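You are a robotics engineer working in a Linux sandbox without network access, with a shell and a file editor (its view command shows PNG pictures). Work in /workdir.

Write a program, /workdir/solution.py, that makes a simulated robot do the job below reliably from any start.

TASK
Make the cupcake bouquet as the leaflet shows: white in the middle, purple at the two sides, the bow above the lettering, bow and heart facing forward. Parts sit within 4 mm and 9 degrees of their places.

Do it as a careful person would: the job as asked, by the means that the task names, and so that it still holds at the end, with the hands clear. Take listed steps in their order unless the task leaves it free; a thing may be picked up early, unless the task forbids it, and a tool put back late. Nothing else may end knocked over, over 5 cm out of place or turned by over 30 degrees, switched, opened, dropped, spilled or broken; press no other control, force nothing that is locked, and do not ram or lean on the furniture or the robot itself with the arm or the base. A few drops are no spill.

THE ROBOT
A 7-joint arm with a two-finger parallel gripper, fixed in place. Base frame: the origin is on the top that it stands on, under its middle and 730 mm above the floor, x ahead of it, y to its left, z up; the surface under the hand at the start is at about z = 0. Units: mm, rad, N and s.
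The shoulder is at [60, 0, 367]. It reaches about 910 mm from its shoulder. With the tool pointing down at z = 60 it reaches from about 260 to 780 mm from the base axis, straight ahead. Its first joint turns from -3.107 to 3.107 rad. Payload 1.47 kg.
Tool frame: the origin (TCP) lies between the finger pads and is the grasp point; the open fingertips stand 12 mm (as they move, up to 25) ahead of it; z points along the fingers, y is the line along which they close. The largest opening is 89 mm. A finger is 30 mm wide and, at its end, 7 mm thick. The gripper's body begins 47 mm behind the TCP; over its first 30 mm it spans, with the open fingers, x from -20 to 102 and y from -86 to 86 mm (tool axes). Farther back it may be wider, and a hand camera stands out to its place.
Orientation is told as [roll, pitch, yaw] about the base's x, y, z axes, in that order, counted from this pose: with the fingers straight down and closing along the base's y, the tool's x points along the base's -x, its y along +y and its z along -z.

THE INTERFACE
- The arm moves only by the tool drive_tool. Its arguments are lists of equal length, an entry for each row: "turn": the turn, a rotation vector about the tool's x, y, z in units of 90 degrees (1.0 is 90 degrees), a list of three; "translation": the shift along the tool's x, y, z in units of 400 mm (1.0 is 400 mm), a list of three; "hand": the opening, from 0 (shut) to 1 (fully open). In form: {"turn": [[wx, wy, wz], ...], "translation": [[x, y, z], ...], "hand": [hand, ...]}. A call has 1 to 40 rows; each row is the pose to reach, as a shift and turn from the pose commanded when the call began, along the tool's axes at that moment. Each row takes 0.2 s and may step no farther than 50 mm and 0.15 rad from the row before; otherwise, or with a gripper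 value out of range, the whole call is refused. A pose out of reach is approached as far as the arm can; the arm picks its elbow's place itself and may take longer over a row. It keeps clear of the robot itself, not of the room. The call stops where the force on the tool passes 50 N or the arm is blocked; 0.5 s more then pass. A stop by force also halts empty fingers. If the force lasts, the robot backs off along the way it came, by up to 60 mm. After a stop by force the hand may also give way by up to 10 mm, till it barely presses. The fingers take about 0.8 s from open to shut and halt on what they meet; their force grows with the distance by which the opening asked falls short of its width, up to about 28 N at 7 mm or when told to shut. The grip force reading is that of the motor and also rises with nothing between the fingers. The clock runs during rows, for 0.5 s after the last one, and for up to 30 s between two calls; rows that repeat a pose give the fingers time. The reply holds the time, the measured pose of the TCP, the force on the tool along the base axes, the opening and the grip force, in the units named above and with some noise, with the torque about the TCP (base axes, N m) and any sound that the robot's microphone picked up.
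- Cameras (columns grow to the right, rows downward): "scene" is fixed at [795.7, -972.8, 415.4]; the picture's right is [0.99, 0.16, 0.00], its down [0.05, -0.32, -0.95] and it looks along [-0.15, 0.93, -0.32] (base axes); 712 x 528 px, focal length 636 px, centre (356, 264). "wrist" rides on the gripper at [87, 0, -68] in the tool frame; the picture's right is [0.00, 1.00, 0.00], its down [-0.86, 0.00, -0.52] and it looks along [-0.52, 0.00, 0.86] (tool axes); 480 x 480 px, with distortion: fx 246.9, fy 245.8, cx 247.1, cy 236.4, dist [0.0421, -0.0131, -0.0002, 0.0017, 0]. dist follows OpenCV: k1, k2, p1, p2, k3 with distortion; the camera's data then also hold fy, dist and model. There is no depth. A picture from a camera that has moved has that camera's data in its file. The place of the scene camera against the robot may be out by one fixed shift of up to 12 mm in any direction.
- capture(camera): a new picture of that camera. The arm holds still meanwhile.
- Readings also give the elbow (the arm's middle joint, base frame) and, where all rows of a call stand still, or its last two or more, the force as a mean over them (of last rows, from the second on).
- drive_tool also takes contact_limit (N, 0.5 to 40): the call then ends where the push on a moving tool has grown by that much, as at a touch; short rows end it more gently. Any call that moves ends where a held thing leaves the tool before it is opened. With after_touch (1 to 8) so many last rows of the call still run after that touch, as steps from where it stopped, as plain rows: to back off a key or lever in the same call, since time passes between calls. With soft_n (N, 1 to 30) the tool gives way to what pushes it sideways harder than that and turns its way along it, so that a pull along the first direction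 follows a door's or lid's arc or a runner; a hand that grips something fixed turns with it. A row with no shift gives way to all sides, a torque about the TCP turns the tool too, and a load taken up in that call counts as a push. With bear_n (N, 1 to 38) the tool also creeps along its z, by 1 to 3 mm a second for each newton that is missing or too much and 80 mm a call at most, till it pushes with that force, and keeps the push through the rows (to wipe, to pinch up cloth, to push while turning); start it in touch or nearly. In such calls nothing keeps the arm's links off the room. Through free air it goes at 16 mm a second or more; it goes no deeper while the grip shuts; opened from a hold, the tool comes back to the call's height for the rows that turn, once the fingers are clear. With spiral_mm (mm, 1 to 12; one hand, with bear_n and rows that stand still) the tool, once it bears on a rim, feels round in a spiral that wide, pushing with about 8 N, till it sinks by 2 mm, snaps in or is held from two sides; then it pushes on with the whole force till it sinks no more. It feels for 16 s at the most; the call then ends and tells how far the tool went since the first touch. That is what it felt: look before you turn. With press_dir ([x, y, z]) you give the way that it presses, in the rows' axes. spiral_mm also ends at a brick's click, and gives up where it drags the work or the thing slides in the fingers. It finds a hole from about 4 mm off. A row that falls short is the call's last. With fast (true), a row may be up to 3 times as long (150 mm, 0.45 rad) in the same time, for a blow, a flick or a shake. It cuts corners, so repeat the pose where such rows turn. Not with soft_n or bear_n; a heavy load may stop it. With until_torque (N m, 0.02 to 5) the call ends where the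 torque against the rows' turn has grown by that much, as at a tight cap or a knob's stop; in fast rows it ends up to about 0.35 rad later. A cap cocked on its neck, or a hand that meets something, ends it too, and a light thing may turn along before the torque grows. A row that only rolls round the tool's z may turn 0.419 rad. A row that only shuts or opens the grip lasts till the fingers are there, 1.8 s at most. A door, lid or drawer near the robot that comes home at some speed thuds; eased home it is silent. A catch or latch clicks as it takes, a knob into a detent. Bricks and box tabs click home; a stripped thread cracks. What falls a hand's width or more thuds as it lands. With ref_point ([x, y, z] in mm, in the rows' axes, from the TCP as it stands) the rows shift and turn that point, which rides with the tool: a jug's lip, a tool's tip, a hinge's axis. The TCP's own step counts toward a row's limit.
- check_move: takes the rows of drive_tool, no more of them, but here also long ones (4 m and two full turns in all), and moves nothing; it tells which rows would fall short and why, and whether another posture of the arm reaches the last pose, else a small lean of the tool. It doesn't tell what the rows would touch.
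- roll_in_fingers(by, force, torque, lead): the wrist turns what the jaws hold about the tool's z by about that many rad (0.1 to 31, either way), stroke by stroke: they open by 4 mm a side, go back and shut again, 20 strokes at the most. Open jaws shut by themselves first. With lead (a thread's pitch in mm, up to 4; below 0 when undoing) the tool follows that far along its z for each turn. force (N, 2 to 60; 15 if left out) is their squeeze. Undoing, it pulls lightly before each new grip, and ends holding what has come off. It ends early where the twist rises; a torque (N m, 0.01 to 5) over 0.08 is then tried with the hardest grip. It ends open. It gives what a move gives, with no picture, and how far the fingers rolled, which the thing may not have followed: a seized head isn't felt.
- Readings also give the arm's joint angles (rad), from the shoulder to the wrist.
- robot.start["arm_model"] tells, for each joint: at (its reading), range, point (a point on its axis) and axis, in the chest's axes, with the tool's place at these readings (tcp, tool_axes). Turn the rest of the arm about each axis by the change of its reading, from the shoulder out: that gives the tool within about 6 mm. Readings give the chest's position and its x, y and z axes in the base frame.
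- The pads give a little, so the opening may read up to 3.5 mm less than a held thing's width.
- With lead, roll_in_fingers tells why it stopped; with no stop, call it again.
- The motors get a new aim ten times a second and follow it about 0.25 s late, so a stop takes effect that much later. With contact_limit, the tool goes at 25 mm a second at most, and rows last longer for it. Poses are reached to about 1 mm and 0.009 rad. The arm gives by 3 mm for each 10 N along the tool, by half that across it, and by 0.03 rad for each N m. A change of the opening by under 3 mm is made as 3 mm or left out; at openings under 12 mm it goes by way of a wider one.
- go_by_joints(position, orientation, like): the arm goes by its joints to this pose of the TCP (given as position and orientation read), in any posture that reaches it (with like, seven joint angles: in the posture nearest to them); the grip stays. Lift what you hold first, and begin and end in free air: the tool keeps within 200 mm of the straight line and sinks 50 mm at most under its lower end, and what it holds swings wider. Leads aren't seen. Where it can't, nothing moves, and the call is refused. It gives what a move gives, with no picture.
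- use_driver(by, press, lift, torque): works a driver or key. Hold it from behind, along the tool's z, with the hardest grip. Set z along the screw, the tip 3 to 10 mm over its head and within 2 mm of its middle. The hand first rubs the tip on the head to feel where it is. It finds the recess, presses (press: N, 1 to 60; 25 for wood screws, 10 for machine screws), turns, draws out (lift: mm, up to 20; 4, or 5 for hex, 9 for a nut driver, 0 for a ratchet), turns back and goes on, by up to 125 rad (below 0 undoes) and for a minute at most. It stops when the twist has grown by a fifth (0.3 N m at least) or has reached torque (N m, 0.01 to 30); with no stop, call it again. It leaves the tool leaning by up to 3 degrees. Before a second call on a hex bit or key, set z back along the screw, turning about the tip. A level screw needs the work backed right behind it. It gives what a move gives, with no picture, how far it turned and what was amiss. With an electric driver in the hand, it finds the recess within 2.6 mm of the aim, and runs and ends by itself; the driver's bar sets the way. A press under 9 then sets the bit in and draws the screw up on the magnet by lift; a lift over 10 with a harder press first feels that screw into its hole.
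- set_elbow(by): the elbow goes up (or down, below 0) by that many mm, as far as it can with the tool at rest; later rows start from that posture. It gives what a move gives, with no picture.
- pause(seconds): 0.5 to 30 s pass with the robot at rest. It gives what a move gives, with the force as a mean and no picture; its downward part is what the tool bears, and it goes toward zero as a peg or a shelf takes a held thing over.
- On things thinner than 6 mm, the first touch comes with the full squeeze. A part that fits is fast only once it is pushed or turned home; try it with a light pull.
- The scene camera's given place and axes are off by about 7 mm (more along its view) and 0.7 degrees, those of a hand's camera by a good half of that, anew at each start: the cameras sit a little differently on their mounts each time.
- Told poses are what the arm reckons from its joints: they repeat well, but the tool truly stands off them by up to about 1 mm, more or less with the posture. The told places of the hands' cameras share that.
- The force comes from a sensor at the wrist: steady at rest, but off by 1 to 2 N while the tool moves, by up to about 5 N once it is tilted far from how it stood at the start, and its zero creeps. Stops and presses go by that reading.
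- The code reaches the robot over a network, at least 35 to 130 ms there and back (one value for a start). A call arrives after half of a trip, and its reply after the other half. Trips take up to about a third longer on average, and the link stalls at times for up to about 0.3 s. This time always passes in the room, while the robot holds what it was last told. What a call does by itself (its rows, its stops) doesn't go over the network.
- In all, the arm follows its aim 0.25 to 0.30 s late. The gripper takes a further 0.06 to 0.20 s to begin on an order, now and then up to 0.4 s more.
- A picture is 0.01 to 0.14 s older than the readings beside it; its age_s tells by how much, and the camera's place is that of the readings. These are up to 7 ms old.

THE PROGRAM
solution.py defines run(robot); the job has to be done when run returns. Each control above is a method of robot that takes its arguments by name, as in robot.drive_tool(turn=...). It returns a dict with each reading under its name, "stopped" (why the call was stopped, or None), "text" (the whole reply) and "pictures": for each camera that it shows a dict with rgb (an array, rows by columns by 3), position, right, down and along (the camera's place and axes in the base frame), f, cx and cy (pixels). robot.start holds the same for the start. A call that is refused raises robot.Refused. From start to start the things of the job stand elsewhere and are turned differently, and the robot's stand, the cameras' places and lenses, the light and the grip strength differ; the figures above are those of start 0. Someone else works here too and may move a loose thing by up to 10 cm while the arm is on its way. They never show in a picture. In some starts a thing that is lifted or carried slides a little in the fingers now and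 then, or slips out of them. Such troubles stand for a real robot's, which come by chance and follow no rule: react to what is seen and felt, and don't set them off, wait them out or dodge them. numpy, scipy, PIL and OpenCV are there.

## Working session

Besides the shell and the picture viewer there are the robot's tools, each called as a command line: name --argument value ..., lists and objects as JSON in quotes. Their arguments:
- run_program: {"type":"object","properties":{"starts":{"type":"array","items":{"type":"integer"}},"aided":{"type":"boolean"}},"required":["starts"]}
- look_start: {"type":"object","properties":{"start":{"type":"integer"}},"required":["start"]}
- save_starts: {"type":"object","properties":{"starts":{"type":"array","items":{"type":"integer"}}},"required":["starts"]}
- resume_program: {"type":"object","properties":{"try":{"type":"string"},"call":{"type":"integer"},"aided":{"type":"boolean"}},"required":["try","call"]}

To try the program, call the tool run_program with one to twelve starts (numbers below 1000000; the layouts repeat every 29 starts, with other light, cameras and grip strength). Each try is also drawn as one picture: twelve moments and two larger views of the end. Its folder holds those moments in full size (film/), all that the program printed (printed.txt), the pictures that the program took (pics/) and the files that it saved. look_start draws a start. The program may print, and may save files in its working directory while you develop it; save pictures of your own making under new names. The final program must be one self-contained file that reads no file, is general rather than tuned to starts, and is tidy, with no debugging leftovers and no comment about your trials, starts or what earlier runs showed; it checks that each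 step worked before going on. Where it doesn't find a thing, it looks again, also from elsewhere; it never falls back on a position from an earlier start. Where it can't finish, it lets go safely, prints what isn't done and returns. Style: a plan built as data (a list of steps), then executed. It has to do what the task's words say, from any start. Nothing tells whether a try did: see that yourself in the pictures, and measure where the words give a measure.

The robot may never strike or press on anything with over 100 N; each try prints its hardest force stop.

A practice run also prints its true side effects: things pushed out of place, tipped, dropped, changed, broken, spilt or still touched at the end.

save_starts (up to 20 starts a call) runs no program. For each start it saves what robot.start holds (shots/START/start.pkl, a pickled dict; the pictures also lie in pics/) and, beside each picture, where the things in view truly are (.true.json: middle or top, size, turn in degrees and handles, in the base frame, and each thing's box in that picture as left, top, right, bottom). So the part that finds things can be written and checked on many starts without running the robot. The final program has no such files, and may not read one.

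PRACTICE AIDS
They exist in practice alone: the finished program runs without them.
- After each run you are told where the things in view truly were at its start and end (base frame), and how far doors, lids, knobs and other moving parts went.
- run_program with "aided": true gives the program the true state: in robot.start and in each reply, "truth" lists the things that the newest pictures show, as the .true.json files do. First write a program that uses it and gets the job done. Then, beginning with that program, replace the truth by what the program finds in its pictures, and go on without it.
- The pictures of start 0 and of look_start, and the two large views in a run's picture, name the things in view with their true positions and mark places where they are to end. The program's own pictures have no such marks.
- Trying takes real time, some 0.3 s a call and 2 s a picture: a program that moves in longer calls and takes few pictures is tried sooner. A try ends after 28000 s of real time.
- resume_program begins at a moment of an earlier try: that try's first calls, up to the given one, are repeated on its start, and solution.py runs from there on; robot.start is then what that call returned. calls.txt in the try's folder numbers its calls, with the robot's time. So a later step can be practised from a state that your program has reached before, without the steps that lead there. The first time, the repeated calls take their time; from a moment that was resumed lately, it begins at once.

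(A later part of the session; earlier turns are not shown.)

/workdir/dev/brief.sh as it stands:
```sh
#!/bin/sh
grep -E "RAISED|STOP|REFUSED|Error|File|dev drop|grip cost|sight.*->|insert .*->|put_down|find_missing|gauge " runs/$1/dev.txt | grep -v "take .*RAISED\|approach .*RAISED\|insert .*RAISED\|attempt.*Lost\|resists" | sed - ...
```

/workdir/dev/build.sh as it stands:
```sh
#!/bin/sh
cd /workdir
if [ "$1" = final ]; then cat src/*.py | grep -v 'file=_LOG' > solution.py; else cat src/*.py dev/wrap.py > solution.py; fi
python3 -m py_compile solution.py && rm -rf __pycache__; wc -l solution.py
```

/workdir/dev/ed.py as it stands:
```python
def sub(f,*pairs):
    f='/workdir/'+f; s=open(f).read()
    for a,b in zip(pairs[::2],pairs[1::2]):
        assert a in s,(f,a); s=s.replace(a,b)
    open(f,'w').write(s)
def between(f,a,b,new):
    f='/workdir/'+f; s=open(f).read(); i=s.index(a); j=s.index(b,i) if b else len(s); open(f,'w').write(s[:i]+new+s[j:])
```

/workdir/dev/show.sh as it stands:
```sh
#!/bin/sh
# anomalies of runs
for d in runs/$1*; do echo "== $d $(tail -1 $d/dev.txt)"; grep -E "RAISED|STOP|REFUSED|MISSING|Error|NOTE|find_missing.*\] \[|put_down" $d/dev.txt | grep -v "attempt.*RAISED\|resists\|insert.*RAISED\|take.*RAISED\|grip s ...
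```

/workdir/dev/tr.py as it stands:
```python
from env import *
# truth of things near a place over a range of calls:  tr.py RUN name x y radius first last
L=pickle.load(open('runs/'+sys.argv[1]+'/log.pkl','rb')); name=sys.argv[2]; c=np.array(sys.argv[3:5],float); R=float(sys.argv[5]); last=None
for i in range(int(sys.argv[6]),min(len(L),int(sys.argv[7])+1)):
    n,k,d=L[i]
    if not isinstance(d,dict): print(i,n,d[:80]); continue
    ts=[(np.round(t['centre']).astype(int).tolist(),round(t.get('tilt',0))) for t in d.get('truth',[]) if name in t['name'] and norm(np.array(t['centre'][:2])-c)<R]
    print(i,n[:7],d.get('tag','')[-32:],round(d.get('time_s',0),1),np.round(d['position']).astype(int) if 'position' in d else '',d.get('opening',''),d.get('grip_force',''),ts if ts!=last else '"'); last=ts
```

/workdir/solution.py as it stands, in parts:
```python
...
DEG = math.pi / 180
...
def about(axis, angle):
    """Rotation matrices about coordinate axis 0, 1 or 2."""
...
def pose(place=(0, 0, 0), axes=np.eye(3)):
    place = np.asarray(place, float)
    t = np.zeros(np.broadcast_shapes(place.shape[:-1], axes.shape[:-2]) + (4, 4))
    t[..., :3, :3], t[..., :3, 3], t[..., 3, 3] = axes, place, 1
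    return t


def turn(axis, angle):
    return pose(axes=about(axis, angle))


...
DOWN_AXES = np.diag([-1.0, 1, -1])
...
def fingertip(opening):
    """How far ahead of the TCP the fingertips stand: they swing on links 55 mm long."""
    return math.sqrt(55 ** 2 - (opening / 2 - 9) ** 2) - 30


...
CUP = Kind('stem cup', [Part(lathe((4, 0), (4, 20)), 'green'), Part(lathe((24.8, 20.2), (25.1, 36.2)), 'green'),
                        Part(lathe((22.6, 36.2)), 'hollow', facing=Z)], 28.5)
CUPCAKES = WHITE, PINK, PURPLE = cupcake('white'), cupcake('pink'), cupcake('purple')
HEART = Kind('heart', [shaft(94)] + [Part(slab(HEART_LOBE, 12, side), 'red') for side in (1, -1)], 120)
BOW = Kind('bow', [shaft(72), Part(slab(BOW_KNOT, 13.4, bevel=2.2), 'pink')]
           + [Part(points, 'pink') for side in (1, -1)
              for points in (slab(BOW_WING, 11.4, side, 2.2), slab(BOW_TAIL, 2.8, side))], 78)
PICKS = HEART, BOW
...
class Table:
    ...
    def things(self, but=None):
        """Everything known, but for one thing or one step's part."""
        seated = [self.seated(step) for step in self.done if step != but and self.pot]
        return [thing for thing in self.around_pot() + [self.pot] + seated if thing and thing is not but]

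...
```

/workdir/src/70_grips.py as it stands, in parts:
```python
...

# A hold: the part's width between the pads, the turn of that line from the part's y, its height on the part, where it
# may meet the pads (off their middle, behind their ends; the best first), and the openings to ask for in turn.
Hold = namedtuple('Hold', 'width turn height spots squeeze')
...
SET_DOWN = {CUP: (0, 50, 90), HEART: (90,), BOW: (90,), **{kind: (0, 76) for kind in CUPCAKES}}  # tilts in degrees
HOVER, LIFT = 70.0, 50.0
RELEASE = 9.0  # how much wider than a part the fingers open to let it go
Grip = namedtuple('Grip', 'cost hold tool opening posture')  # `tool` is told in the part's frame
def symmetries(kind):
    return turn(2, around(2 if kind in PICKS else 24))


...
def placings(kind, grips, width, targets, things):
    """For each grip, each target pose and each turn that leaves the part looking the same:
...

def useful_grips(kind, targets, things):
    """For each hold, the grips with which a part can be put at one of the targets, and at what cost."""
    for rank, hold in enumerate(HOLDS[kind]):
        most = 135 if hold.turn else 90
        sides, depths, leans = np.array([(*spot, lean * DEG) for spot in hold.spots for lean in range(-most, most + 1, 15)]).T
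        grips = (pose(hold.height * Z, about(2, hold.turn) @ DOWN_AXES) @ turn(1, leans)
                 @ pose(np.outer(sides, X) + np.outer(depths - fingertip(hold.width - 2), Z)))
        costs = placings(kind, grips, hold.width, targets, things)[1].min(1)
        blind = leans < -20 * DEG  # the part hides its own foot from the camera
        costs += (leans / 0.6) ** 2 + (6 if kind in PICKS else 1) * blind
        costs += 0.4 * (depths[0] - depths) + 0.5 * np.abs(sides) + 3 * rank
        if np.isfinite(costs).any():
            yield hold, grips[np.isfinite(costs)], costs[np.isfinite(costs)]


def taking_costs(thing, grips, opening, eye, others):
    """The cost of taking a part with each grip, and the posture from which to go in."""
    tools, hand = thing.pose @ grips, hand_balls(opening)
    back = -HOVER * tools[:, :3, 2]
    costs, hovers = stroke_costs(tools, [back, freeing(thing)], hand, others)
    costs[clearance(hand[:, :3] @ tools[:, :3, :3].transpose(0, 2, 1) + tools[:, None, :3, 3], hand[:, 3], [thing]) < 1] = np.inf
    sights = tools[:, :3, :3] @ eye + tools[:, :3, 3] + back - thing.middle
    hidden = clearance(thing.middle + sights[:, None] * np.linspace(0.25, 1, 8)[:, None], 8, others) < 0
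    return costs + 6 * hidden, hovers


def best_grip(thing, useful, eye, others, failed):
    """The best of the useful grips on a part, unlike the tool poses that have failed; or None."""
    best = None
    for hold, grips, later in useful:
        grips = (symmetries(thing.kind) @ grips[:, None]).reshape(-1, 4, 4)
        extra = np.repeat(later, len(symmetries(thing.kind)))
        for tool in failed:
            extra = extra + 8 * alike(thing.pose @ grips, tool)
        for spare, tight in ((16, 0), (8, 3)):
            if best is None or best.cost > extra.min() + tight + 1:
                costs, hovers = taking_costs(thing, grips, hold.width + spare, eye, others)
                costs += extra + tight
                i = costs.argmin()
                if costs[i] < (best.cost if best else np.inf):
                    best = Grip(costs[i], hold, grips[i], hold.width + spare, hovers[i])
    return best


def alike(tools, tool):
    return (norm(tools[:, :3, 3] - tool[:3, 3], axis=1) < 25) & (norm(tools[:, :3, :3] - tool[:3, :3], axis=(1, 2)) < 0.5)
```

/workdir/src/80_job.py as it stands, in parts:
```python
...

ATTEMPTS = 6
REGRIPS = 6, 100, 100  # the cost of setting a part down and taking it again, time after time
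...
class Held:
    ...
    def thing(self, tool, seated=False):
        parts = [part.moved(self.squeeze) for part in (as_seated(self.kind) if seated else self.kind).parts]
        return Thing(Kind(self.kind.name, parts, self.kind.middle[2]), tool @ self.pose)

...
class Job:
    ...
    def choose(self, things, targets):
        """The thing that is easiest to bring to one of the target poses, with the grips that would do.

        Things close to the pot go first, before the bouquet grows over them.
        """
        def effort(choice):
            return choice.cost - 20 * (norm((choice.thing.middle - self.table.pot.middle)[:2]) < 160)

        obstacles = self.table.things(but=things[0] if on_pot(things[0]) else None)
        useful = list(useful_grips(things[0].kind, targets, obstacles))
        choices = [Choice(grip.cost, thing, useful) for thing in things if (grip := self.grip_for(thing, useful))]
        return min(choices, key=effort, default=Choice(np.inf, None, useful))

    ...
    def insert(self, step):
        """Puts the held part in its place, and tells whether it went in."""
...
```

```bash
cd /workdir && python3 - <<'E'
import sys; sys.path.insert(0,'dev')
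from ed import *
between('src/70_grips.py','# A hold:','HOVER, LIFT','''Hold = namedtuple('Hold', [
    'cost',
    'width',  # of the part, between the pads
    'turn',  # of that line from the part's y, in degrees
    'height',  # of that line on the part
    'lean',  # how far the fingers may lean from the part's axis, in degrees
    'spots',  # where the line may meet the pads: off their middle and behind their ends, the best first
    'squeeze'])  # the openings to ask for, one after the other
HOLDS = {
    CUP: [Hold(0, 50, 0, 28.2, 90, ((0, 6),), (52, 42)),
          Hold(10, 50, 0, 28.2, 135, ((0, 6), (-10, 5), (10, 5)), (52, 42))],
    HEART: [Hold(0, 12, 0, 117, 90, ((0, 13), (0, 6)), (15, 0)),
            Hold(3, 50, 90, 122, 135, ((0, 10), (0, 4), (-11, 4), (11, 4)), (53, 42))],
    BOW: [Hold(0, 14, 0, 78, 90, ((0, 12), (0, 6)), (17, 0)),
          Hold(3, 55, 90, 78, 135, ((0, 10), (0, 4), (-11, 4), (11, 4)), (58, 47))],
    **{kind: [Hold(0, 48, 0, 29, 90, ((0, 12), (0, 8)), (52, 43.3)),
              Hold(10, 48, 0, 29, 135, ((0, 12), (0, 6), (-9, 6), (9, 6)), (52, 43.3))] for kind in CUPCAKES}}
SET_DOWN = {CUP: (0, 50, 90), HEART: (90,), BOW: (90,),  # the tilts, in degrees, at which a part may be set down
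            **{kind: (0, 76, 108) for kind in CUPCAKES}}
''')
between('src/70_grips.py','def useful_grips','def taking_costs','''def useful_grips(kind, targets, things, hold):
    """The grips of a hold with which a part can be put at one of the targets, and at what cost."""
    options = [(*spot, lean * DEG) for spot in hold.spots for lean in range(-hold.lean, hold.lean + 1, 15)]
    sides, depths, leans = np.transpose(options)
    grips = (pose(hold.height * Z, about(2, hold.turn * DEG) @ DOWN_AXES) @ turn(1, leans)
             @ pose(np.outer(sides, X) + np.outer(depths - fingertip(hold.width - 2), Z)))
    costs = hold.cost + placings(kind, grips, hold.width, targets, things)[1].min(1)
    blind = leans < -20 * DEG  # the part hides its own foot from the camera
    costs += (leans / 0.6) ** 2 + 0.4 * (depths[0] - depths) + 0.5 * np.abs(sides) + (6 if kind in PICKS else 1) * blind
    return grips[np.isfinite(costs)], costs[np.isfinite(costs)]


''')
between('src/70_grips.py','def best_grip','def alike','''def best_grip(thing, useful, eye, others, failed):
    """The best of the grips that `useful` gives for each hold, unlike the tool poses that have failed; or None."""
    best, least = None, np.inf
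    for hold in HOLDS[thing.kind]:
        if least < hold.cost + 4 or not len(useful(hold)[0]):
            continue
        grips, later = useful(hold)
        grips = (symmetries(thing.kind) @ grips[:, None]).reshape(-1, 4, 4)
        extra = np.repeat(later, len(symmetries(thing.kind))) + sum(8 * alike(thing.pose @ grips, tool) for tool in failed)
        for spare, tight in ((16, 0), (8, 3)):
            if least > extra.min() + tight + 1:
                costs, hovers = taking_costs(thing, grips, hold.width + spare, eye, others)
                costs += extra + tight
                i = costs.argmin()
                if costs[i] < least:
                    best, least = Grip(costs[i], hold, grips[i], hold.width + spare, hovers[i]), costs[i]
    return best


''')
sub('src/80_job.py','useful = list(useful_grips(things[0].kind, targets, obstacles))','useful = functools.cache(functools.partial(useful_grips, things[0].kind, targets, obstacles))')
E
python3 dev/mkr.py 037_start27 11 "{'pink cupcake':[('hover',(12,-9,0))],'white cupcake':[('hover',(14,10,0))],'heart':[('hover',(10,10,0))]}"; sed -i 's/^ATTEMPTS = 6/ATTEMPTS = 4/' solution.py
```

```text
298
```

resume_program --try "037_start27" --call 298 --aided true

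```text
start 27: the program ran to its end; ended at 957 s after 348 calls; force stops 0; side effects: none; picture: runs/043_start27/film.png
truly, at the start (base frame, mm): bouquet pot middle [455.0, -124.0, 59.0], turned 148.0 degrees; green stem cup middle [169.0, -4.0, 19.0], turned -71.0 degrees; green stem cup middle [297.0, 215.0, 29.0], turned -58.0 degrees; green stem cup middle [360.0, 254.0, 29.0], turned -58.0 degrees; green stem cup middle [248.0, 44.0, 19.0], turned 40.0 degrees; green stem cup middle [333.0, 4.0, 19.0], turned -37.0 degrees; green stem cup middle [492.0, 142.0, 15.0], turned -157.0 degrees; green stem cup middle [397.0, 195.0, 29.0], turned -58.0 degrees; white rose cupcake middle [595.0, -325.0, 28.0], turned -131.0 degrees; purple rose cupcake middle [697.0, -316.0, 28.0], turned -84.0 degrees; pink rose cupcake middle [543.0, -279.0, 28.0], turned -37.0 degrees; pink rose cupcake middle [701.0, -417.0, 28.0], turned 10.0 degrees; purple rose cupcake middle [663.0, -140.0, 24.0], turned 128.0 degrees; pink rose cupcake middle [648.0, -371.0, 28.0], turned 104.0 degrees; pink rose cupcake middle [763.0, -177.0, 24.0], turned 27.0 degrees; pink bow pick middle [323.0, 314.0, 55.0], turned -58.0 degrees
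truly, at the end (base frame, mm): bouquet pot middle [455.0, -124.0, 59.0], turned 148.0 degrees; green stem cup middle [453.0, -127.0, 117.0], turned -70.0 degrees; green stem cup middle [512.0, -95.0, 99.0], turned -152.0 degrees; green stem cup middle [451.0, -193.0, 99.0], turned -77.0 degrees; green stem cup middle [396.0, -92.0, 99.0], turned -24.0 degrees; green stem cup middle [510.0, -161.0, 99.0], turned -167.0 degrees; green stem cup middle [395.0, -158.0, 99.0], turned -88.0 degrees; white rose cupcake middle [480.0, -83.0, 140.0], turned -142.0 degrees; purple rose cupcake middle [385.0, -84.0, 124.0], turned 52.0 degrees; pink rose cupcake middle [451.0, -206.0, 124.0], turned -45.0 degrees; pink rose cupcake middle [526.0, -88.0, 125.0], turned 27.0 degrees; purple rose cupcake middle [521.0, -168.0, 124.0], turned 116.0 degrees; pink rose cupcake middle [383.0, -165.0, 124.0], turned 117.0 degrees; pink rose cupcake middle [455.0, -45.0, 124.0], turned -94.0 degrees; pink bow pick middle [323.0, 314.0, 55.0], turned -58.0 degrees; red heart pick middle [284.0, 378.0, 76.0], turned -58.0 degrees
Stopped because no white cupcake was found. Not done: white cupcake (middle), heart (back), bow (front).
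```

```bash
cd /workdir; dev/brief.sh 043_start27 140 100 | grep -v "grip cost [0-9]\.\|t0\.[0-9]> .*->"
```

```text
c8 p2 sight [<pink cupcake [ 761.9 -176.3   29.6] t7.2> [V V]] -> 0.69 (0.1s)
c11 p3 sight [<pink cupcake [ 761.6 -176.1   28.7] t8.4> [V V V]] -> 0.69 (0.2s)
NOTE dev drop hover
c24 p5 measure_held [] RAISED Lost('the pink cupcake is not where it was')
c32 p8 find_missing [pink cupcake [563.37 -81.66 230.27]] -> None (5.9s)
c38 p10 sight [<pink cupcake [ 700.2 -417.1   32.2] t6.1> [V V]] -> 0.66 (0.1s)
c54 p14 insert [pink cupcake@front left] -> True (0.4s)
c65 p18 sight [<pink cupcake [ 565.5 -200.7   26.8] t71.0> [V V V]] -> 0.63 (0.1s)
   grip cost 10.3 w 48 open 64 lean 75 [-0.54  0.68 -0.    1.76  0.45  0.89 -0.43]
c69 p19 sight [<pink cupcake [ 565.5 -200.7   26.9] t70.8> [V V V V]] -> 0.62 (0.3s)
c72 p20 sight [<pink cupcake [ 565.2 -200.8   27.2] t70.3> [V V V V V]] -> 0.60 (5.0s)
c86 p22 put_down [[T[550.1  88.2  17.1] T[530.9  80.3  17.1] T[522.9  61.1  17.1] T[530.9  41.9  17.1] T[550.1  33.9  17.1] T[569.3  41.9  1
c92 p25 sight [<pink cupcake [548.7  64.4  22. ] t73.6> [V V V]] -> 0.59 (2.4s)
   grip cost 25.1 w 48 open 64 lean 45 [-0.25  0.43  0.18  2.29  1.11  0.49 -1.76]
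c97 p26 sight [<pink cupcake [548.8  64.5  22.6] t70.2> [V V V V]] -> 0.58 (2.8s)
c100 p27 sight [<pink cupcake [549.   64.7  21.9] t71.8> [V V V V V]] -> 0.59 (3.0s)
c117 p31 insert [pink cupcake@front right] -> True (1.4s)
c122 p33 sight [<white cupcake [ 595.9 -325.4   33.3] t8.3> [V]] -> 0.60 (0.1s)
NOTE dev drop hover
c139 p36 measure_held [] RAISED Lost('the white cupcake is not where it was')
c197 p63 find_missing [white cupcake [ 466.53 -117.26  257.49]] -> None (35.9s)
c247 p87 find_missing [white cupcake] -> None (23.6s)
c247 p87 attempt [white cupcake@middle] RAISED Trouble('no white cupcake was found')
c297 p111 find_missing [white cupcake] -> None (28.2s)
c297 p111 attempt [white cupcake@middle] RAISED Trouble('no white cupcake was found')
c347 p135 find_missing [white cupcake] -> None (19.6s)
c347 p135 attempt [white cupcake@middle] RAISED Trouble('no white cupcake was found')
Stopped because no white cupcake was found. Not done: white cupcake (middle), heart (back), bow (front).
```

```bash
cd /workdir && python3 dev/tr.py 043_start27 "pink rose" 523 -88 40 108 140 | grep -v '"$'; grep -A12 "c100 " runs/043_start27/dev.txt | cut -c1-160; cat dev/s2.py
```

```text
108 go_by_j o_work/go/travel/<genexpr>/swing 587.9 [510 112 123] 42.1 4.0 [([523, -88, 124], 26)]
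136 drive_t mpt/insert/hover_over/_drop/grip 623.8 [ 464 -116  235] 80.1 0.1 [([526, -88, 125], 32)]
c100 p27 sight [<pink cupcake [549.   64.7  21.9] t71.8> [V V V V V]] -> 0.59 (3.0s)
   held 0.59 42.1 3.9 [0.06 0.22 0.06] [ 0.03  2.06 -0.03] 
c107 p28 measure_held [] -> V (0.4s)
c107 p28 take [<pink cupcake [549.   64.7  21.9] t71.8> <functools._lru_cache_wrapper object at 0x7f4c2c3283b0>] -> None (9.1s)
   held 0.58 42.1 4.1 [0.07 0.06 0.07] [ 0.05  0.07 -0.05] 
c110 p29 measure_held [] -> V (0.4s)
   pot 0.41 [-0.16 -0.16 -0.08  0.01  0.    0.32]
c110 p29 locate_seat [pink cupcake@front right [V]] -> T[453.7 -58.5 103. ] (0.1s)
   held 0.60 42.1 4.3 [0.07 0.14 0.07] [ 0.04  0.13 -0.05] 
c112 p30 measure_held [] -> V (0.4s)
   pot 0.32 [-0.03 -0.23  0.22 -0.01  0.02  0.2 ]
c112 p30 locate_seat [pink cupcake@front right [V V]] -> T[454.5 -58.3 103.5] (0.1s)
   held 0.59 42.1 4.2 [ 0.07 -0.15  0.07] [ 0.06  0.17 -0.08] 
from env import *
# final truth of all parts in the true pot frame
CZ={'stem cup':18.5,'heart':68,'bow':46.5}
for run in sorted(glob.glob('runs/'+sys.argv[1]+'*')):
    L=pickle.load(open(run+'/log.pkl','rb')); print(run); got={}
    for i,(n,k,d) in enumerate(L):
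        if not isinstance(d,dict): continue
        if 'world' in d: T=table_of(d['world'])
        pots=[t for t in d.get('truth',[]) if 'pot' in t['name']]
        if not pots or i<40: continue
        P=pose(np.r_[pots[0]['centre'][:2],0],T.pot.pose[:3,:3])@pose((0,3.25,0))
        for s in T.done:
            S=P@seat(s); c=Z*CZ.get(s.kind.name,24)
            for t in d['truth']:
                if ('cake' in t['name'])==('cake' in s.kind.name) and norm(apply(S,c)-t['centre'])<12: got[s]=f"{(apply(inv(S),t['centre'])-c).round(1)} t{t['tilt']} {t['foot_top_z']}"
    print(untwist(inv(P)@T.pot.pose).round(3))
    for name in SOCKETS: print(f'{name:12}',*[got[s] for s in PLAN if s.socket==name and s in got])
```

```bash
cd /workdir && dev/build.sh
```

```text
1923 solution.py
```

run_program --starts '[30,31,32,42,45,49,54,43,40]' --aided true

```text
start 30: the program ran to its end; ended at 688 s after 490 calls; force stops 0; side effects: none; picture: runs/044_start30/film.png
truly, at the start (base frame, mm): bouquet pot middle [382.0, -24.0, 59.0], turned -45.0 degrees; green stem cup middle [573.0, 358.0, 19.0], turned -8.0 degrees; green stem cup middle [421.0, 176.0, 19.0], turned 39.0 degrees; green stem cup middle [633.0, 131.0, 29.0], turned -135.0 degrees; green stem cup middle [531.0, 134.0, 29.0], turned -135.0 degrees; green stem cup middle [482.0, 84.0, 29.0], turned -135.0 degrees; green stem cup middle [604.0, -50.0, 19.0], turned -116.0 degrees; green stem cup middle [583.0, 81.0, 29.0], turned -135.0 degrees; white rose cupcake middle [135.0, -184.0, 28.0], turned 151.0 degrees; purple rose cupcake middle [160.0, -315.0, 28.0], turned -8.0 degrees; pink rose cupcake middle [169.0, -123.0, 28.0], turned -115.0 degrees; pink rose cupcake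 middle [67.0, -307.0, 28.0], turned -68.0 degrees; purple rose cupcake middle [430.0, -259.0, 24.0], turned -61.0 degrees; pink rose cupcake middle [101.0, -246.0, 28.0], turned 26.0 degrees; pink rose cupcake middle [200.0, -220.0, 28.0], turned 73.0 degrees; pink bow pick middle [682.0, 180.0, 55.0], turned -135.0 degrees
truly, at the end (base frame, mm): bouquet pot middle [382.0, -24.0, 59.0], turned -45.0 degrees; green stem cup middle [448.0, -4.0, 99.0], turned -98.0 degrees; green stem cup middle [337.0, 25.0, 99.0], turned 49.0 degrees; green stem cup middle [367.0, -86.0, 99.0], turned 40.0 degrees; green stem cup middle [320.0, -39.0, 99.0], turned 160.0 degrees; green stem cup middle [431.0, -69.0, 99.0], turned 177.0 degrees; green stem cup middle [401.0, 42.0, 99.0], turned -116.0 degrees; green stem cup middle [385.0, -22.0, 117.0], turned -173.0 degrees; white rose cupcake middle [385.0, -23.0, 145.0], turned -165.0 degrees; purple rose cupcake middle [327.0, 34.0, 124.0], turned 74.0 degrees; pink rose cupcake middle [362.0, -99.0, 124.0], turned -59.0 degrees; pink rose cupcake middle [405.0, 55.0, 124.0], turned 8.0 degrees; purple rose cupcake middle [441.0, -78.0, 124.0], turned -48.0 degrees; pink rose cupcake middle [306.0, -42.0, 124.0], turned 60.0 degrees; pink rose cupcake middle [461.0, 0.0, 124.0], turned 78.0 degrees; pink bow pick middle [315.0, -90.0, 112.0], turned 135.0 degrees

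start 31: the program ran to its end; ended at 590 s after 435 calls; force stops 0; side effects: none; picture: runs/044_start31/film.png
truly, at the start (base frame, mm): bouquet pot middle [382.0, -235.0, 59.0], turned 3.0 degrees; green stem cup middle [830.0, -281.0, 27.0], turned -180.0 degrees; green stem cup middle [720.0, -234.0, 20.0], turned -59.0 degrees; green stem cup middle [562.0, -514.0, 19.0], turned -9.0 degrees; green stem cup middle [637.0, -256.0, 29.0], turned 174.0 degrees; green stem cup middle [536.0, -207.0, 19.0], turned -38.0 degrees; green stem cup middle [560.0, -322.0, 29.0], turned 174.0 degrees; green stem cup middle [569.0, -435.0, 19.0], turned 156.0 degrees; white rose cupcake middle [125.0, -209.0, 28.0], turned 112.0 degrees; purple rose cupcake middle [28.0, -427.0, 24.0], turned -106.0 degrees; pink rose cupcake middle [190.0, -183.0, 28.0], turned -154.0 degrees; pink rose cupcake middle [-5.0, -262.0, 28.0], turned -107.0 degrees; purple rose cupcake middle [218.0, -251.0, 28.0], turned -60.0 degrees; pink rose cupcake middle [60.0, -236.0, 28.0], turned -13.0 degrees; pink rose cupcake middle [153.0, -278.0, 28.0], turned 34.0 degrees; pink bow pick middle [769.0, -344.0, 55.0], turned 174.0 degrees
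truly, at the end (base frame, mm): bouquet pot middle [382.0, -235.0, 59.0], turned 3.0 degrees; green stem cup middle [382.0, -232.0, 117.0], turned 64.0 degrees; green stem cup middle [418.0, -287.0, 99.0], turned 83.0 degrees; green stem cup middle [351.0, -291.0, 99.0], turned -36.0 degrees; green stem cup middle [412.0, -173.0, 99.0], turned 176.0 degrees; green stem cup middle [448.0, -228.0, 99.0], turned -23.0 degrees; green stem cup middle [346.0, -176.0, 99.0], turned -140.0 degrees; green stem cup middle [316.0, -235.0, 99.0], turned -171.0 degrees; white rose cupcake middle [382.0, -232.0, 145.0], turned 145.0 degrees; purple rose cupcake middle [302.0, -236.0, 124.0], turned -10.0 degrees; pink rose cupcake middle [424.0, -299.0, 124.0], turned -49.0 degrees; pink rose cupcake middle [419.0, -161.0, 124.0], turned -7.0 degrees; purple rose cupcake middle [462.0, -227.0, 124.0], turned -17.0 degrees; pink rose cupcake middle [345.0, -303.0, 124.0], turned 101.0 degrees; pink rose cupcake middle [338.0, -165.0, 124.0], turned 104.0 degrees; pink bow pick middle [386.0, -328.0, 112.0], turned -177.0 degrees

start 32: the program ran to its end; ended at 703 s after 507 calls; force stops 0; side effects: none; picture: runs/044_start32/film.png
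truly, at the start (base frame, mm): bouquet pot middle [346.0, 301.0, 59.0], turned -90.0 degrees; green stem cup middle [136.0, 638.0, 19.0], turned -1.0 degrees; green stem cup middle [293.0, 607.0, 29.0], turned -93.0 degrees; green stem cup middle [367.0, 604.0, 29.0], turned -93.0 degrees; green stem cup middle [103.0, 475.0, 19.0], turned 69.0 degrees; green stem cup middle [187.0, 359.0, 19.0], turned -68.0 degrees; green stem cup middle [416.0, 456.0, 16.0], turned 137.0 degrees; green stem cup middle [364.0, 534.0, 29.0], turned -93.0 degrees; white rose cupcake middle [244.0, 52.0, 28.0], turned 175.0 degrees; purple rose cupcake middle [339.0, -56.0, 28.0], turned -139.0 degrees; pink rose cupcake middle [250.0, 121.0, 28.0], turned -91.0 degrees; pink rose cupcake middle [232.0, -88.0, 28.0], turned -44.0 degrees; purple rose cupcake middle [372.0, 144.0, 27.0], turned 95.0 degrees; pink rose cupcake middle [238.0, -18.0, 28.0], turned 50.0 degrees; pink rose cupcake middle [317.0, 45.0, 28.0], turned 97.0 degrees; pink bow pick middle [370.0, 674.0, 55.0], turned -93.0 degrees
truly, at the end (base frame, mm): bouquet pot middle [360.0, 349.0, 59.0], turned -91.0 degrees; green stem cup middle [421.0, 381.0, 99.0], turned -22.0 degrees; green stem cup middle [306.0, 316.0, 99.0], turned 6.0 degrees; green stem cup middle [363.0, 348.0, 117.0], turned -93.0 degrees; green stem cup middle [363.0, 282.0, 99.0], turned 29.0 degrees; green stem cup middle [306.0, 382.0, 99.0], turned -85.0 degrees; green stem cup middle [421.0, 314.0, 99.0], turned 27.0 degrees; green stem cup middle [365.0, 415.0, 99.0], turned -31.0 degrees; white rose cupcake middle [362.0, 349.0, 145.0], turned -171.0 degrees; purple rose cupcake middle [365.0, 429.0, 124.0], turned -112.0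 degrees; pink rose cupcake middle [432.0, 307.0, 124.0], turned -136.0 degrees; pink rose cupcake middle [295.0, 389.0, 124.0], turned 74.0 degrees; purple rose cupcake middle [363.0, 269.0, 124.0], turned 64.0 degrees; pink rose cupcake middle [294.0, 309.0, 124.0], turned 158.0 degrees; pink rose cupcake middle [433.0, 388.0, 124.0], turned -154.0 degrees; pink bow pick middle [267.0, 350.0, 112.0], turned 89.0 degrees

start 42: the program ran to its end; ended at 585 s after 428 calls; force stops 0; side effects: none; picture: runs/044_start42/film.png
truly, at the start (base frame, mm): bouquet pot middle [355.0, -318.0, 59.0], turned 101.0 degrees; green stem cup middle [680.0, -64.0, 19.0], turned 159.0 degrees; green stem cup middle [658.0, -134.0, 16.0], turned 120.0 degrees; green stem cup middle [636.0, -391.0, 19.0], turned -72.0 degrees; green stem cup middle [570.0, -181.0, 29.0], turned -180.0 degrees; green stem cup middle [500.0, -181.0, 29.0], turned -180.0 degrees; green stem cup middle [451.0, -485.0, 19.0], turned 45.0 degrees; green stem cup middle [612.0, -255.0, 23.0], turned -95.0 degrees; white rose cupcake middle [89.0, -254.0, 28.0], turned 78.0 degrees; purple rose cupcake middle [5.0, -311.0, 28.0], turned 125.0 degrees; pink rose cupcake middle [326.0, -108.0, 24.0], turned -157.0 degrees; pink rose cupcake middle [-48.0, -224.0, 28.0], turned -141.0 degrees; purple rose cupcake middle [147.0, -360.0, 28.0], turned -66.0 degrees; pink rose cupcake middle [21.0, -239.0, 28.0], turned -47.0 degrees; pink rose cupcake middle [73.0, -326.0, 28.0], turned 0.0 degrees; pink bow pick middle [710.0, -255.0, 55.0], turned -180.0 degrees
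truly, at the end (base frame, mm): bouquet pot middle [355.0, -318.0, 59.0], turned 101.0 degrees; green stem cup middle [365.0, -384.0, 99.0], turned 86.0 degrees; green stem cup middle [352.0, -319.0, 117.0], turned 138.0 degrees; green stem cup middle [302.0, -362.0, 99.0], turned -120.0 degrees; green stem cup middle [415.0, -340.0, 99.0], turned 100.0 degrees; green stem cup middle [339.0, -254.0, 99.0], turned 151.0 degrees; green stem cup middle [289.0, -297.0, 99.0], turned 14.0 degrees; green stem cup middle [402.0, -275.0, 99.0], turned -142.0 degrees; white rose cupcake middle [353.0, -318.0, 145.0], turned 111.0 degrees; purple rose cupcake middle [336.0, -240.0, 124.0], turned -45.0 degrees; pink rose cupcake middle [276.0, -293.0, 124.0], turned -177.0 degrees; pink rose cupcake middle [428.0, -344.0, 124.0], turned -81.0 degrees; purple rose cupcake middle [367.0, -397.0, 124.0], turned -35.0 degrees; pink rose cupcake middle [412.0, -266.0, 124.0], turned -50.0 degrees; pink rose cupcake middle [292.0, -371.0, 124.0], turned 44.0 degrees; pink bow pick middle [447.0, -300.0, 112.0], turned 102.0 degrees

start 45: the program ran to its end; ended at 693 s after 470 calls; force stops 0; side effects: none; picture: runs/044_start45/film.png
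truly, at the start (base frame, mm): bouquet pot middle [288.0, -364.0, 59.0], turned -3.0 degrees; green stem cup middle [680.0, -155.0, 20.0], turned 8.0 degrees; green stem cup middle [586.0, -78.0, 19.0], turned -94.0 degrees; green stem cup middle [589.0, -267.0, 29.0], turned -179.0 degrees; green stem cup middle [577.0, -165.0, 20.0], turned -40.0 degrees; green stem cup middle [488.0, -81.0, 19.0], turned -60.0 degrees; green stem cup middle [422.0, -261.0, 20.0], turned -170.0 degrees; green stem cup middle [519.0, -269.0, 29.0], turned -179.0 degrees; white rose cupcake middle [70.0, -186.0, 28.0], turned 90.0 degrees; purple rose cupcake middle [16.0, -359.0, 24.0], turned -67.0 degrees; pink rose cupcake middle [308.0, -181.0, 24.0], turned -63.0 degrees; pink rose cupcake middle [-70.0, -186.0, 28.0], turned -129.0 degrees; purple rose cupcake middle [140.0, -260.0, 28.0], turned -82.0 degrees; pink rose cupcake middle [0.0, -186.0, 28.0], turned -35.0 degrees; pink rose cupcake middle [70.0, -260.0, 28.0], turned 12.0 degrees; pink bow pick middle [659.0, -265.0, 55.0], turned -179.0 degrees
truly, at the end (base frame, mm): bouquet pot middle [288.0, -364.0, 59.0], turned -3.0 degrees; green stem cup middle [252.0, -417.0, 99.0], turned 52.0 degrees; green stem cup middle [324.0, -305.0, 99.0], turned -140.0 degrees; green stem cup middle [222.0, -357.0, 99.0], turned 104.0 degrees; green stem cup middle [318.0, -420.0, 99.0], turned -123.0 degrees; green stem cup middle [289.0, -361.0, 117.0], turned -37.0 degrees; green stem cup middle [354.0, -365.0, 99.0], turned 74.0 degrees; green stem cup middle [258.0, -302.0, 99.0], turned 167.0 degrees; white rose cupcake middle [289.0, -362.0, 145.0], turned 121.0 degrees; purple rose cupcake middle [208.0, -357.0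, 124.0], turned -32.0 degrees; pink rose cupcake middle [332.0, -294.0, 124.0], turned -64.0 degrees; pink rose cupcake middle [244.0, -428.0, 124.0], turned -22.0 degrees; purple rose cupcake middle [368.0, -365.0, 124.0], turned -34.0 degrees; pink rose cupcake middle [326.0, -432.0, 124.0], turned -44.0 degrees; pink rose cupcake middle [253.0, -290.0, 124.0], turned 82.0 degrees; pink bow pick middle [283.0, -458.0, 112.0], turned 177.0 degrees

start 49: the program ran to its end; ended at 861 s after 549 calls; force stops 0; side effects: none; picture: runs/044_start49/film.png
truly, at the start (base frame, mm): bouquet pot middle [397.0, -415.0, 59.0], turned 174.0 degrees; green stem cup middle [706.0, -145.0, 19.0], turned 74.0 degrees; green stem cup middle [690.0, -281.0, 29.0], turned -180.0 degrees; green stem cup middle [690.0, -355.0, 29.0], turned -180.0 degrees; green stem cup middle [620.0, -281.0, 29.0], turned -180.0 degrees; green stem cup middle [550.0, -281.0, 29.0], turned -180.0 degrees; green stem cup middle [565.0, -448.0, 19.0], turned 165.0 degrees; green stem cup middle [590.0, -545.0, 19.0], turned 88.0 degrees; white rose cupcake middle [125.0, -267.0, 28.0], turned 98.0 degrees; purple rose cupcake middle [124.0, -494.0, 24.0], turned -72.0 degrees; pink rose cupcake middle [194.0, -257.0, 28.0], turned -168.0 degrees; pink rose cupcake middle [-50.0, -343.0, 27.0], turned 100.0 degrees; purple rose cupcake middle [204.0, -330.0, 28.0], turned -74.0 degrees; pink rose cupcake middle [55.0, -277.0, 28.0], turned -27.0 degrees; pink rose cupcake middle [221.0, -517.0, 24.0], turned 120.0 degrees; pink bow pick middle [760.0, -355.0, 55.0], turned -180.0 degrees
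truly, at the end (base frame, mm): bouquet pot middle [397.0, -415.0, 59.0], turned 174.0 degrees; green stem cup middle [397.0, -418.0, 117.0], turned 97.0 degrees; green stem cup middle [436.0, -365.0, 99.0], turned -146.0 degrees; green stem cup middle [370.0, -357.0, 99.0], turned 21.0 degrees; green stem cup middle [462.0, -426.0, 99.0], turned -139.0 degrees; green stem cup middle [331.0, -411.0, 99.0], turned 155.0 degrees; green stem cup middle [357.0, -472.0, 99.0], turned 157.0 degrees; green stem cup middle [423.0, -479.0, 99.0], turned 147.0 degrees; white rose cupcake middle [398.0, -418.0, 145.0], turned 129.0 degrees; purple rose cupcake middle [476.0, -427.0, 124.0], turned 83.0 degrees; pink rose cupcake middle [444.0, -354.0, 124.0], turned 169.0 degrees; pink rose cupcake middle [349.0, -483.0, 124.0], turned 143.0 degrees; purple rose cupcake middle [317.0, -410.0, 124.0], turned -84.0 degrees; pink rose cupcake middle [365.0, -345.0, 124.0], turned 74.0 degrees; pink rose cupcake middle [429.0, -491.0, 124.0], turned 170.0 degrees; pink bow pick middle [408.0, -322.0, 112.0], turned -6.0 degrees

start 54: the program ran to its end; ended at 634 s after 463 calls; force stops 0; side effects: none; picture: runs/044_start54/film.png
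truly, at the start (base frame, mm): bouquet pot middle [297.0, -334.0, 59.0], turned -179.0 degrees; green stem cup middle [284.0, 151.0, 27.0], turned -6.0 degrees; green stem cup middle [196.0, 68.0, 19.0], turned 2.0 degrees; green stem cup middle [396.0, 27.0, 29.0], turned -79.0 degrees; green stem cup middle [110.0, -159.0, 19.0], turned 45.0 degrees; green stem cup middle [194.0, -172.0, 19.0], turned -3.0 degrees; green stem cup middle [458.0, -253.0, 19.0], turned 76.0 degrees; green stem cup middle [409.0, -42.0, 29.0], turned -79.0 degrees; white rose cupcake middle [208.0, -537.0, 28.0], turned 169.0 degrees; purple rose cupcake middle [384.0, -603.0, 24.0], turned -96.0 degrees; pink rose cupcake middle [221.0, -469.0, 28.0], turned -97.0 degrees; pink rose cupcake middle [217.0, -730.0, 26.0], turned 79.0 degrees; purple rose cupcake middle [383.0, -520.0, 24.0], turned -90.0 degrees; pink rose cupcake middle [194.0, -606.0, 28.0], turned 44.0 degrees; pink rose cupcake middle [280.0, -552.0, 28.0], turned 91.0 degrees; pink bow pick middle [383.0, 96.0, 55.0], turned -79.0 degrees
truly, at the end (base frame, mm): bouquet pot middle [297.0, -334.0, 59.0], turned -179.0 degrees; green stem cup middle [363.0, -336.0, 99.0], turned -141.0 degrees; green stem cup middle [297.0, -337.0, 117.0], turned -75.0 degrees; green stem cup middle [331.0, -394.0, 99.0], turned -29.0 degrees; green stem cup middle [263.0, -280.0, 99.0], turned 148.0 degrees; green stem cup middle [329.0, -279.0, 99.0], turned 30.0 degrees; green stem cup middle [230.0, -338.0, 99.0], turned 28.0 degrees; green stem cup middle [265.0, -395.0, 99.0], turned -59.0 degrees; white rose cupcake middle [297.0, -338.0, 145.0], turned -157.0 degrees; purple rose cupcake middle [377.0, -335.0,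 124.0], turned -39.0 degrees; pink rose cupcake middle [337.0, -407.0, 124.0], turned -48.0 degrees; pink rose cupcake middle [256.0, -268.0, 124.0], turned -26.0 degrees; purple rose cupcake middle [217.0, -338.0, 124.0], turned -56.0 degrees; pink rose cupcake middle [258.0, -407.0, 124.0], turned 13.0 degrees; pink rose cupcake middle [336.0, -267.0, 124.0], turned 108.0 degrees; pink bow pick middle [295.0, -240.0, 112.0], turned 1.0 degrees

start 43: the program ran to its end; ended at 937 s after 687 calls; force stops 0; side effects: cb cake5 on the floor; picture: runs/044_start43/film.png
truly, at the start (base frame, mm): bouquet pot middle [405.0, -31.0, 59.0], turned -135.0 degrees; green stem cup middle [595.0, 361.0, 19.0], turned 149.0 degrees; green stem cup middle [678.0, 137.0, 29.0], turned -112.0 degrees; green stem cup middle [747.0, 110.0, 29.0], turned -112.0 degrees; green stem cup middle [652.0, 73.0, 29.0], turned -112.0 degrees; green stem cup middle [626.0, 8.0, 29.0], turned -112.0 degrees; green stem cup middle [662.0, -53.0, 15.0], turned -1.0 degrees; green stem cup middle [721.0, 45.0, 29.0], turned -112.0 degrees; white rose cupcake middle [209.0, -167.0, 28.0], turned 131.0 degrees; purple rose cupcake middle [273.0, -365.0, 24.0], turned 43.0 degrees; pink rose cupcake middle [261.0, -120.0, 28.0], turned -135.0 degrees; pink rose cupcake middle [104.0, -259.0, 28.0], turned -88.0 degrees; purple rose cupcake middle [493.0, -139.0, 24.0], turned -149.0 degrees; pink rose cupcake middle [156.0, -213.0, 28.0], turned 6.0 degrees; pink rose cupcake middle [287.0, -203.0, 28.0], turned 145.0 degrees; pink bow pick middle [773.0, 175.0, 55.0], turned -112.0 degrees
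truly, at the end (base frame, mm): bouquet pot middle [405.0, -31.0, 59.0], turned -135.0 degrees; green stem cup middle [343.0, -17.0, 99.0], turned -129.0 degrees; green stem cup middle [453.0, 13.0, 99.0], turned -137.0 degrees; green stem cup middle [389.0, 31.0, 99.0], turned -49.0 degrees; green stem cup middle [425.0, -97.0, 99.0], turned -138.0 degrees; green stem cup middle [360.0, -81.0, 99.0], turned -87.0 degrees; green stem cup middle [407.0, -33.0, 117.0], turned 92.0 degrees; green stem cup middle [471.0, -50.0, 99.0], turned -110.0 degrees; white rose cupcake middle [407.0, -33.0, 145.0], turned 149.0 degrees; purple rose cupcake middle [351.0, -90.0, 124.0], turned 135.0 degrees; pink rose cupcake middle [329.0, -14.0, 124.0], turned -46.0 degrees; pink rose cupcake middle [429.0, -111.0, 124.0], turned 3.0 degrees; pink rose cupcake middle [386.0, 44.0, 124.0], turned 115.0 degrees; pink rose cupcake middle [484.0, -54.0, 124.0], turned -126.0 degrees; pink bow pick middle [773.0, 175.0, 55.0], turned -112.0 degrees; red heart pick middle [801.0, 244.0, 76.0], turned -112.0 degrees
Stopped because no purple cupcake was found. Not done: purple cupcake (left), heart (back), bow (front).

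start 40: the program ran to its end; ended at 676 s after 463 calls; force stops 0; side effects: none; picture: runs/044_start40/film.png
truly, at the start (base frame, mm): bouquet pot middle [442.0, -74.0, 59.0], turned -135.0 degrees; green stem cup middle [726.0, 307.0, 15.0], turned 149.0 degrees; green stem cup middle [475.0, 322.0, 19.0], turned 139.0 degrees; green stem cup middle [721.0, 113.0, 29.0], turned -133.0 degrees; green stem cup middle [396.0, 229.0, 19.0], turned -72.0 degrees; green stem cup middle [265.0, 89.0, 19.0], turned -51.0 degrees; green stem cup middle [638.0, -21.0, 20.0], turned 138.0 degrees; green stem cup middle [645.0, 111.0, 24.0], turned 20.0 degrees; white rose cupcake middle [175.0, -172.0, 28.0], turned 148.0 degrees; purple rose cupcake middle [230.0, -316.0, 26.0], turned -115.0 degrees; pink rose cupcake middle [211.0, -112.0, 28.0], turned -118.0 degrees; pink rose cupcake middle [101.0, -291.0, 28.0], turned -71.0 degrees; purple rose cupcake middle [292.0, -127.0, 28.0], turned -23.0 degrees; pink rose cupcake middle [138.0, -232.0, 28.0], turned 23.0 degrees; pink rose cupcake middle [417.0, -243.0, 24.0], turned -7.0 degrees; pink bow pick middle [769.0, 164.0, 55.0], turned -133.0 degrees
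truly, at the end (base frame, mm): bouquet pot middle [442.0, -74.0, 59.0], turned -135.0 degrees; green stem cup middle [427.0, -13.0, 99.0], turned 176.0 degrees; green stem cup middle [398.0, -124.0, 99.0], turned 69.0 degrees; green stem cup middle [463.0, -141.0, 99.0], turned -160.0 degrees; green stem cup middle [509.0, -93.0, 99.0], turned -46.0 degrees; green stem cup middle [491.0, -30.0, 99.0], turned -145.0 degrees; green stem cup middle [381.0, -60.0, 99.0], turned 59.0 degrees; green stem cup middle [445.0, -77.0, 117.0], turned -109.0 degrees; white rose cupcake middle [446.0, -77.0, 145.0], turned 134.0 degrees; purple rose cupcake middle [501.0, -20.0, 124.0], turned -38.0 degrees; pink rose cupcake middle [368.0, -57.0, 124.0], turned -31.0 degrees; pink rose cupcake middle [523.0, -97.0, 124.0], turned 92.0 degrees; purple rose cupcake middle [389.0, -133.0, 124.0], turned 30.0 degrees; pink rose cupcake middle [423.0, 0.0, 124.0], turned 67.0 degrees; pink rose cupcake middle [466.0, -154.0, 124.0], turned 40.0 degrees; pink bow pick middle [376.0, -8.0, 112.0], turned 46.0 degrees
```

```bash
cd /workdir; dev/show.sh 044 170 22 | grep -v "lift NOTE"
```

```text
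== runs/044_start30 real 801 cpu 123 calls 491 pics 153
   MISSING ['purple cupcake']
c127 p44 sight [<stem cup [530.3 133.7  37.5] t3.5> [V]] RAISED Lost('the stem cup is not where it was')
c127 p44 approach [<stem cup [530.3 133.7  37.5] t3.5> <functools._lru_cache_wrapper object at 0x7fd74ad0fcc0>] RAISED Lost('the stem cup is not where it was')
c139 p49 sight [<stem cup [528.2 134.9  36.1] t0.2> [V V]] RAISED Lost('the stem cup is not where it was')
c199 p68 sight [<stem cup [527.5 140.4  36. ] t0.2> [V V]] RAISED Lost('the stem cup is not where it was')
c337 p107 put_down [[T[ 271.3 -246.1    0. ]]] -> None (0.4s)
419 STOP fetch/take/withdraw/slide stopped in row 1: the held thing left the tool; the commanded pose is now the measured one None [-0.1, -0.3, -1.1]
== runs/044_start31 real 647 cpu 59 calls 436 pics 137
388 STOP insert/lower_into/slide stopped in row 4: TOUCH None [-0.4, -0.1, 2.2]
391 STOP insert/lower_into/slide stopped in row 4: TOUCH None [-0.8, 0.3, 2.2]
397 STOP insert/lower_into/slide stopped in row 15: TOUCH None [-0.8, 0.3, 1.9]
== runs/044_start32 real 816 cpu 98 calls 508 pics 165
   MISSING ['purple cupcake']
c48 p19 locate_seat [stem cup@right [V]] RAISED Lost('the pot is not where it was')
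c76 p30 approach [<stem cup [423.7 456.6  22.2] t44.9> <functools._lru_cache_wrapper object at 0x7f874099be20>] RAISED Lost('the rack is not where it was')
   on pot NOTE purple cupcake 0.0 [-81.69   0.   127.47] [0.   0.43 0.9 ]
   MISSING ['purple cupcake']
c402 p133 put_down [[T[138.4 371.6   0. ]]] -> None (0.1s)
== runs/044_start40 real 737 cpu 71 calls 464 pics 151
c133 p47 approach [<stem cup [642.1 -28.6  24.8] t59.8> <functools._lru_cache_wrapper object at 0x7f2ca750fcc0>] RAISED Lost('the stem cup is not where it was')
== runs/044_start42 real 706 cpu 83 calls 429 pics 135
335 STOP fetch/take/withdraw/slide stopped in row 1: the held thing left the tool; the commanded pose is now the measured one None [0.3, -0.1, 0.1]
391 STOP insert/lower_into/slide stopped in row 15: TOUCH None [0.1, 0.4, 1.1]
== runs/044_start43 real 978 cpu 149 calls 688 pics 258
c35 p16 sight [<stem cup [595.2 360.2  28.5] t2.3> [V]] RAISED Lost('the stem cup is not where it was')
c35 p16 approach [<stem cup [595.2 360.2  28.5] t2.3> <functools._lru_cache_wrapper object at 0x7f065ed07ed0>] RAISED Lost('the stem cup is not where it was')
228 STOP fetch/take/withdraw/slide stopped in row 5: the held thing left the tool; the commanded pose is now the measured one None [0.2, -0.1, 0.3]
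c229 p78 measure_held [] RAISED Lost('the purple cupcake is not where it was')
   held 0.19 44.8 4.3 [ 0.13 -0.08  0.15] [ 0.   -0.02 -0.  ] NOTE
   held 0.19 43.7 1.4 [ 0.19 -0.07  0.21] [ 0.   -0.03 -0.  ] NOTE
c264 p88 measure_held [] RAISED Lost('the purple cupcake is not where it was')
c264 p88 put_down [[T[471.2 203.8   0. ]]] RAISED Lost('the purple cupcake is not where it was')
   on pot NOTE purple cupcake 0.0 [-81.69   0.   127.47] [0.3  0.31 0.9 ]
   MISSING ['purple cupcake']
   on pot NOTE purple cupcake 0.0 [-81.69   0.   127.47] [0.3  0.31 0.9 ]
   MISSING ['purple cupcake']
   on pot NOTE purple cupcake 0.0 [-81.69   0.   127.47] [0.3  0.31 0.9 ]
   MISSING ['purple cupcake']
   held 0.29 44.5 1.5 [ 0.29 -0.07  0.3 ] [-0.   -1.26 -0.  ] NOTE
c438 p147 put_down [[T[471.2 203.8   0. ]]] -> None (0.5s)
458 STOP insert/lower_into/slide stopped in row 10: TOUCH None [0.0, 0.5, -0.3]
   on pot NOTE purple cupcake 0.0 [-81.69   0.   127.47] [0.3  0.31 0.9 ]
   MISSING ['purple cupcake']
   on pot NOTE purple cupcake 0.0 [-81.69   0.   127.47] [0.3  0.31 0.9 ]
   MISSING ['purple cupcake']
   on pot NOTE purple cupcake 0.0 [-81.69   0.   127.47] [0.3  0.31 0.9 ]
Stopped because no purple cupcake was found. Not done: purple cupcake (left), heart (back), bow (front).
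== runs/044_start45 real 791 cpu 98 calls 471 pics 148
80 STOP insert/lower_into/slide stopped in row 14: TOUCH None [0.3, -0.4, 1.0]
c90 p34 sight [<stem cup [488.1 -80.5  28.4] t0.1> [V V]] RAISED Lost('the stem cup is not where it was')
== runs/044_start49 real 914 cpu 121 calls 550 pics 170
   MISSING ['purple cupcake', 'white cupcake']
   held 0.79 47.9 16.4 [10.5   0.03 -0.91] [ 0.   -0.69  0.  ] NOTE
142 STOP insert/lower_into/slide stopped in row 8: TOUCH None [0.4, 0.4, 0.0]
c153 p52 approach [<stem cup [ 692.3 -354.3   36.6] t0.1> <functools._lru_cache_wrapper object at 0x7f176b99be20>] RAISED Lost('the bow is not where it was')
   MISSING ['purple cupcake', 'white cupcake']
207 STOP fetch/set_aside/put_down/let_down/slide stopped in row 36: the held thing left the tool; the commanded pose is now the measured one None [-0.4, -1.4, -0.3]
c209 p69 put_down [[T[ 384.7 -182.6   25.1] T[ 364.6 -190.9   25.1] T[ 356.2 -211.1   25.1] T[ 364.6 -231.3   25.1] T[ 384.7 -239.6   25.1] T[ 404.9 -231.3   25.1] T[ 413
c215 p72 sight [<stem cup [ 385.1 -211.    25.7] t90.2> [V V V]] RAISED Lost('the stem cup is not where it was')
c215 p72 approach [<stem cup [ 385.1 -211.    25.7] t90.2> <functools._lru_cache_wrapper object at 0x7f176913c9e0>] RAISED Lost('the stem cup is not where it was')
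c227 p78 approach [<stem cup [ 452.6 -220.8    7.4] t177.3> <functools._lru_cache_wrapper object at 0x7f176913cbf0>] RAISED Trouble('the stem cup cannot be gripped')
247 REFUSED fetch/set_aside/put_down/hover_over/go_to_work/go/travel/<genexpr>/swing it found no way there; nothing moved [ 344. -231.  107.] [-0.37  0.42 -0.17  2.2  -0.
c253 p85 put_down [[T[ 326.3 -202.    25.1] T[ 306.1 -210.4   25.1] T[ 297.8 -230.5   25.1] T[ 306.1 -250.7   25.1] T[ 326.3 -259.    25.1] T[ 346.4 -250.7   25.1] T[ 354
   held 0.18 49.0 20.7 [0.12 0.14 0.12] [-0.02  0.1   0.03] NOTE
327 STOP fetch/take/withdraw/slide stopped in row 1: the held thing left the tool; the commanded pose is now the measured one None [0.2, -0.4, -1.2]
357 STOP fetch/take/withdraw/slide stopped in row 1: the held thing left the tool; the commanded pose is now the measured one None [0.6, 0.1, -1.6]
c407 p128 measure_held [] RAISED Lost('the pink cupcake is not where it was')
== runs/044_start54 real 693 cpu 66 calls 464 pics 142
c136 p45 sight [<stem cup [ 193.8 -172.    28.7] t0.0> [V V]] RAISED Lost('the stem cup is not where it was')
   seat bow front 1 score 0.31 tilt 2.1 2.2 [-1.58 -0.68  0.6 ] NOTE
```

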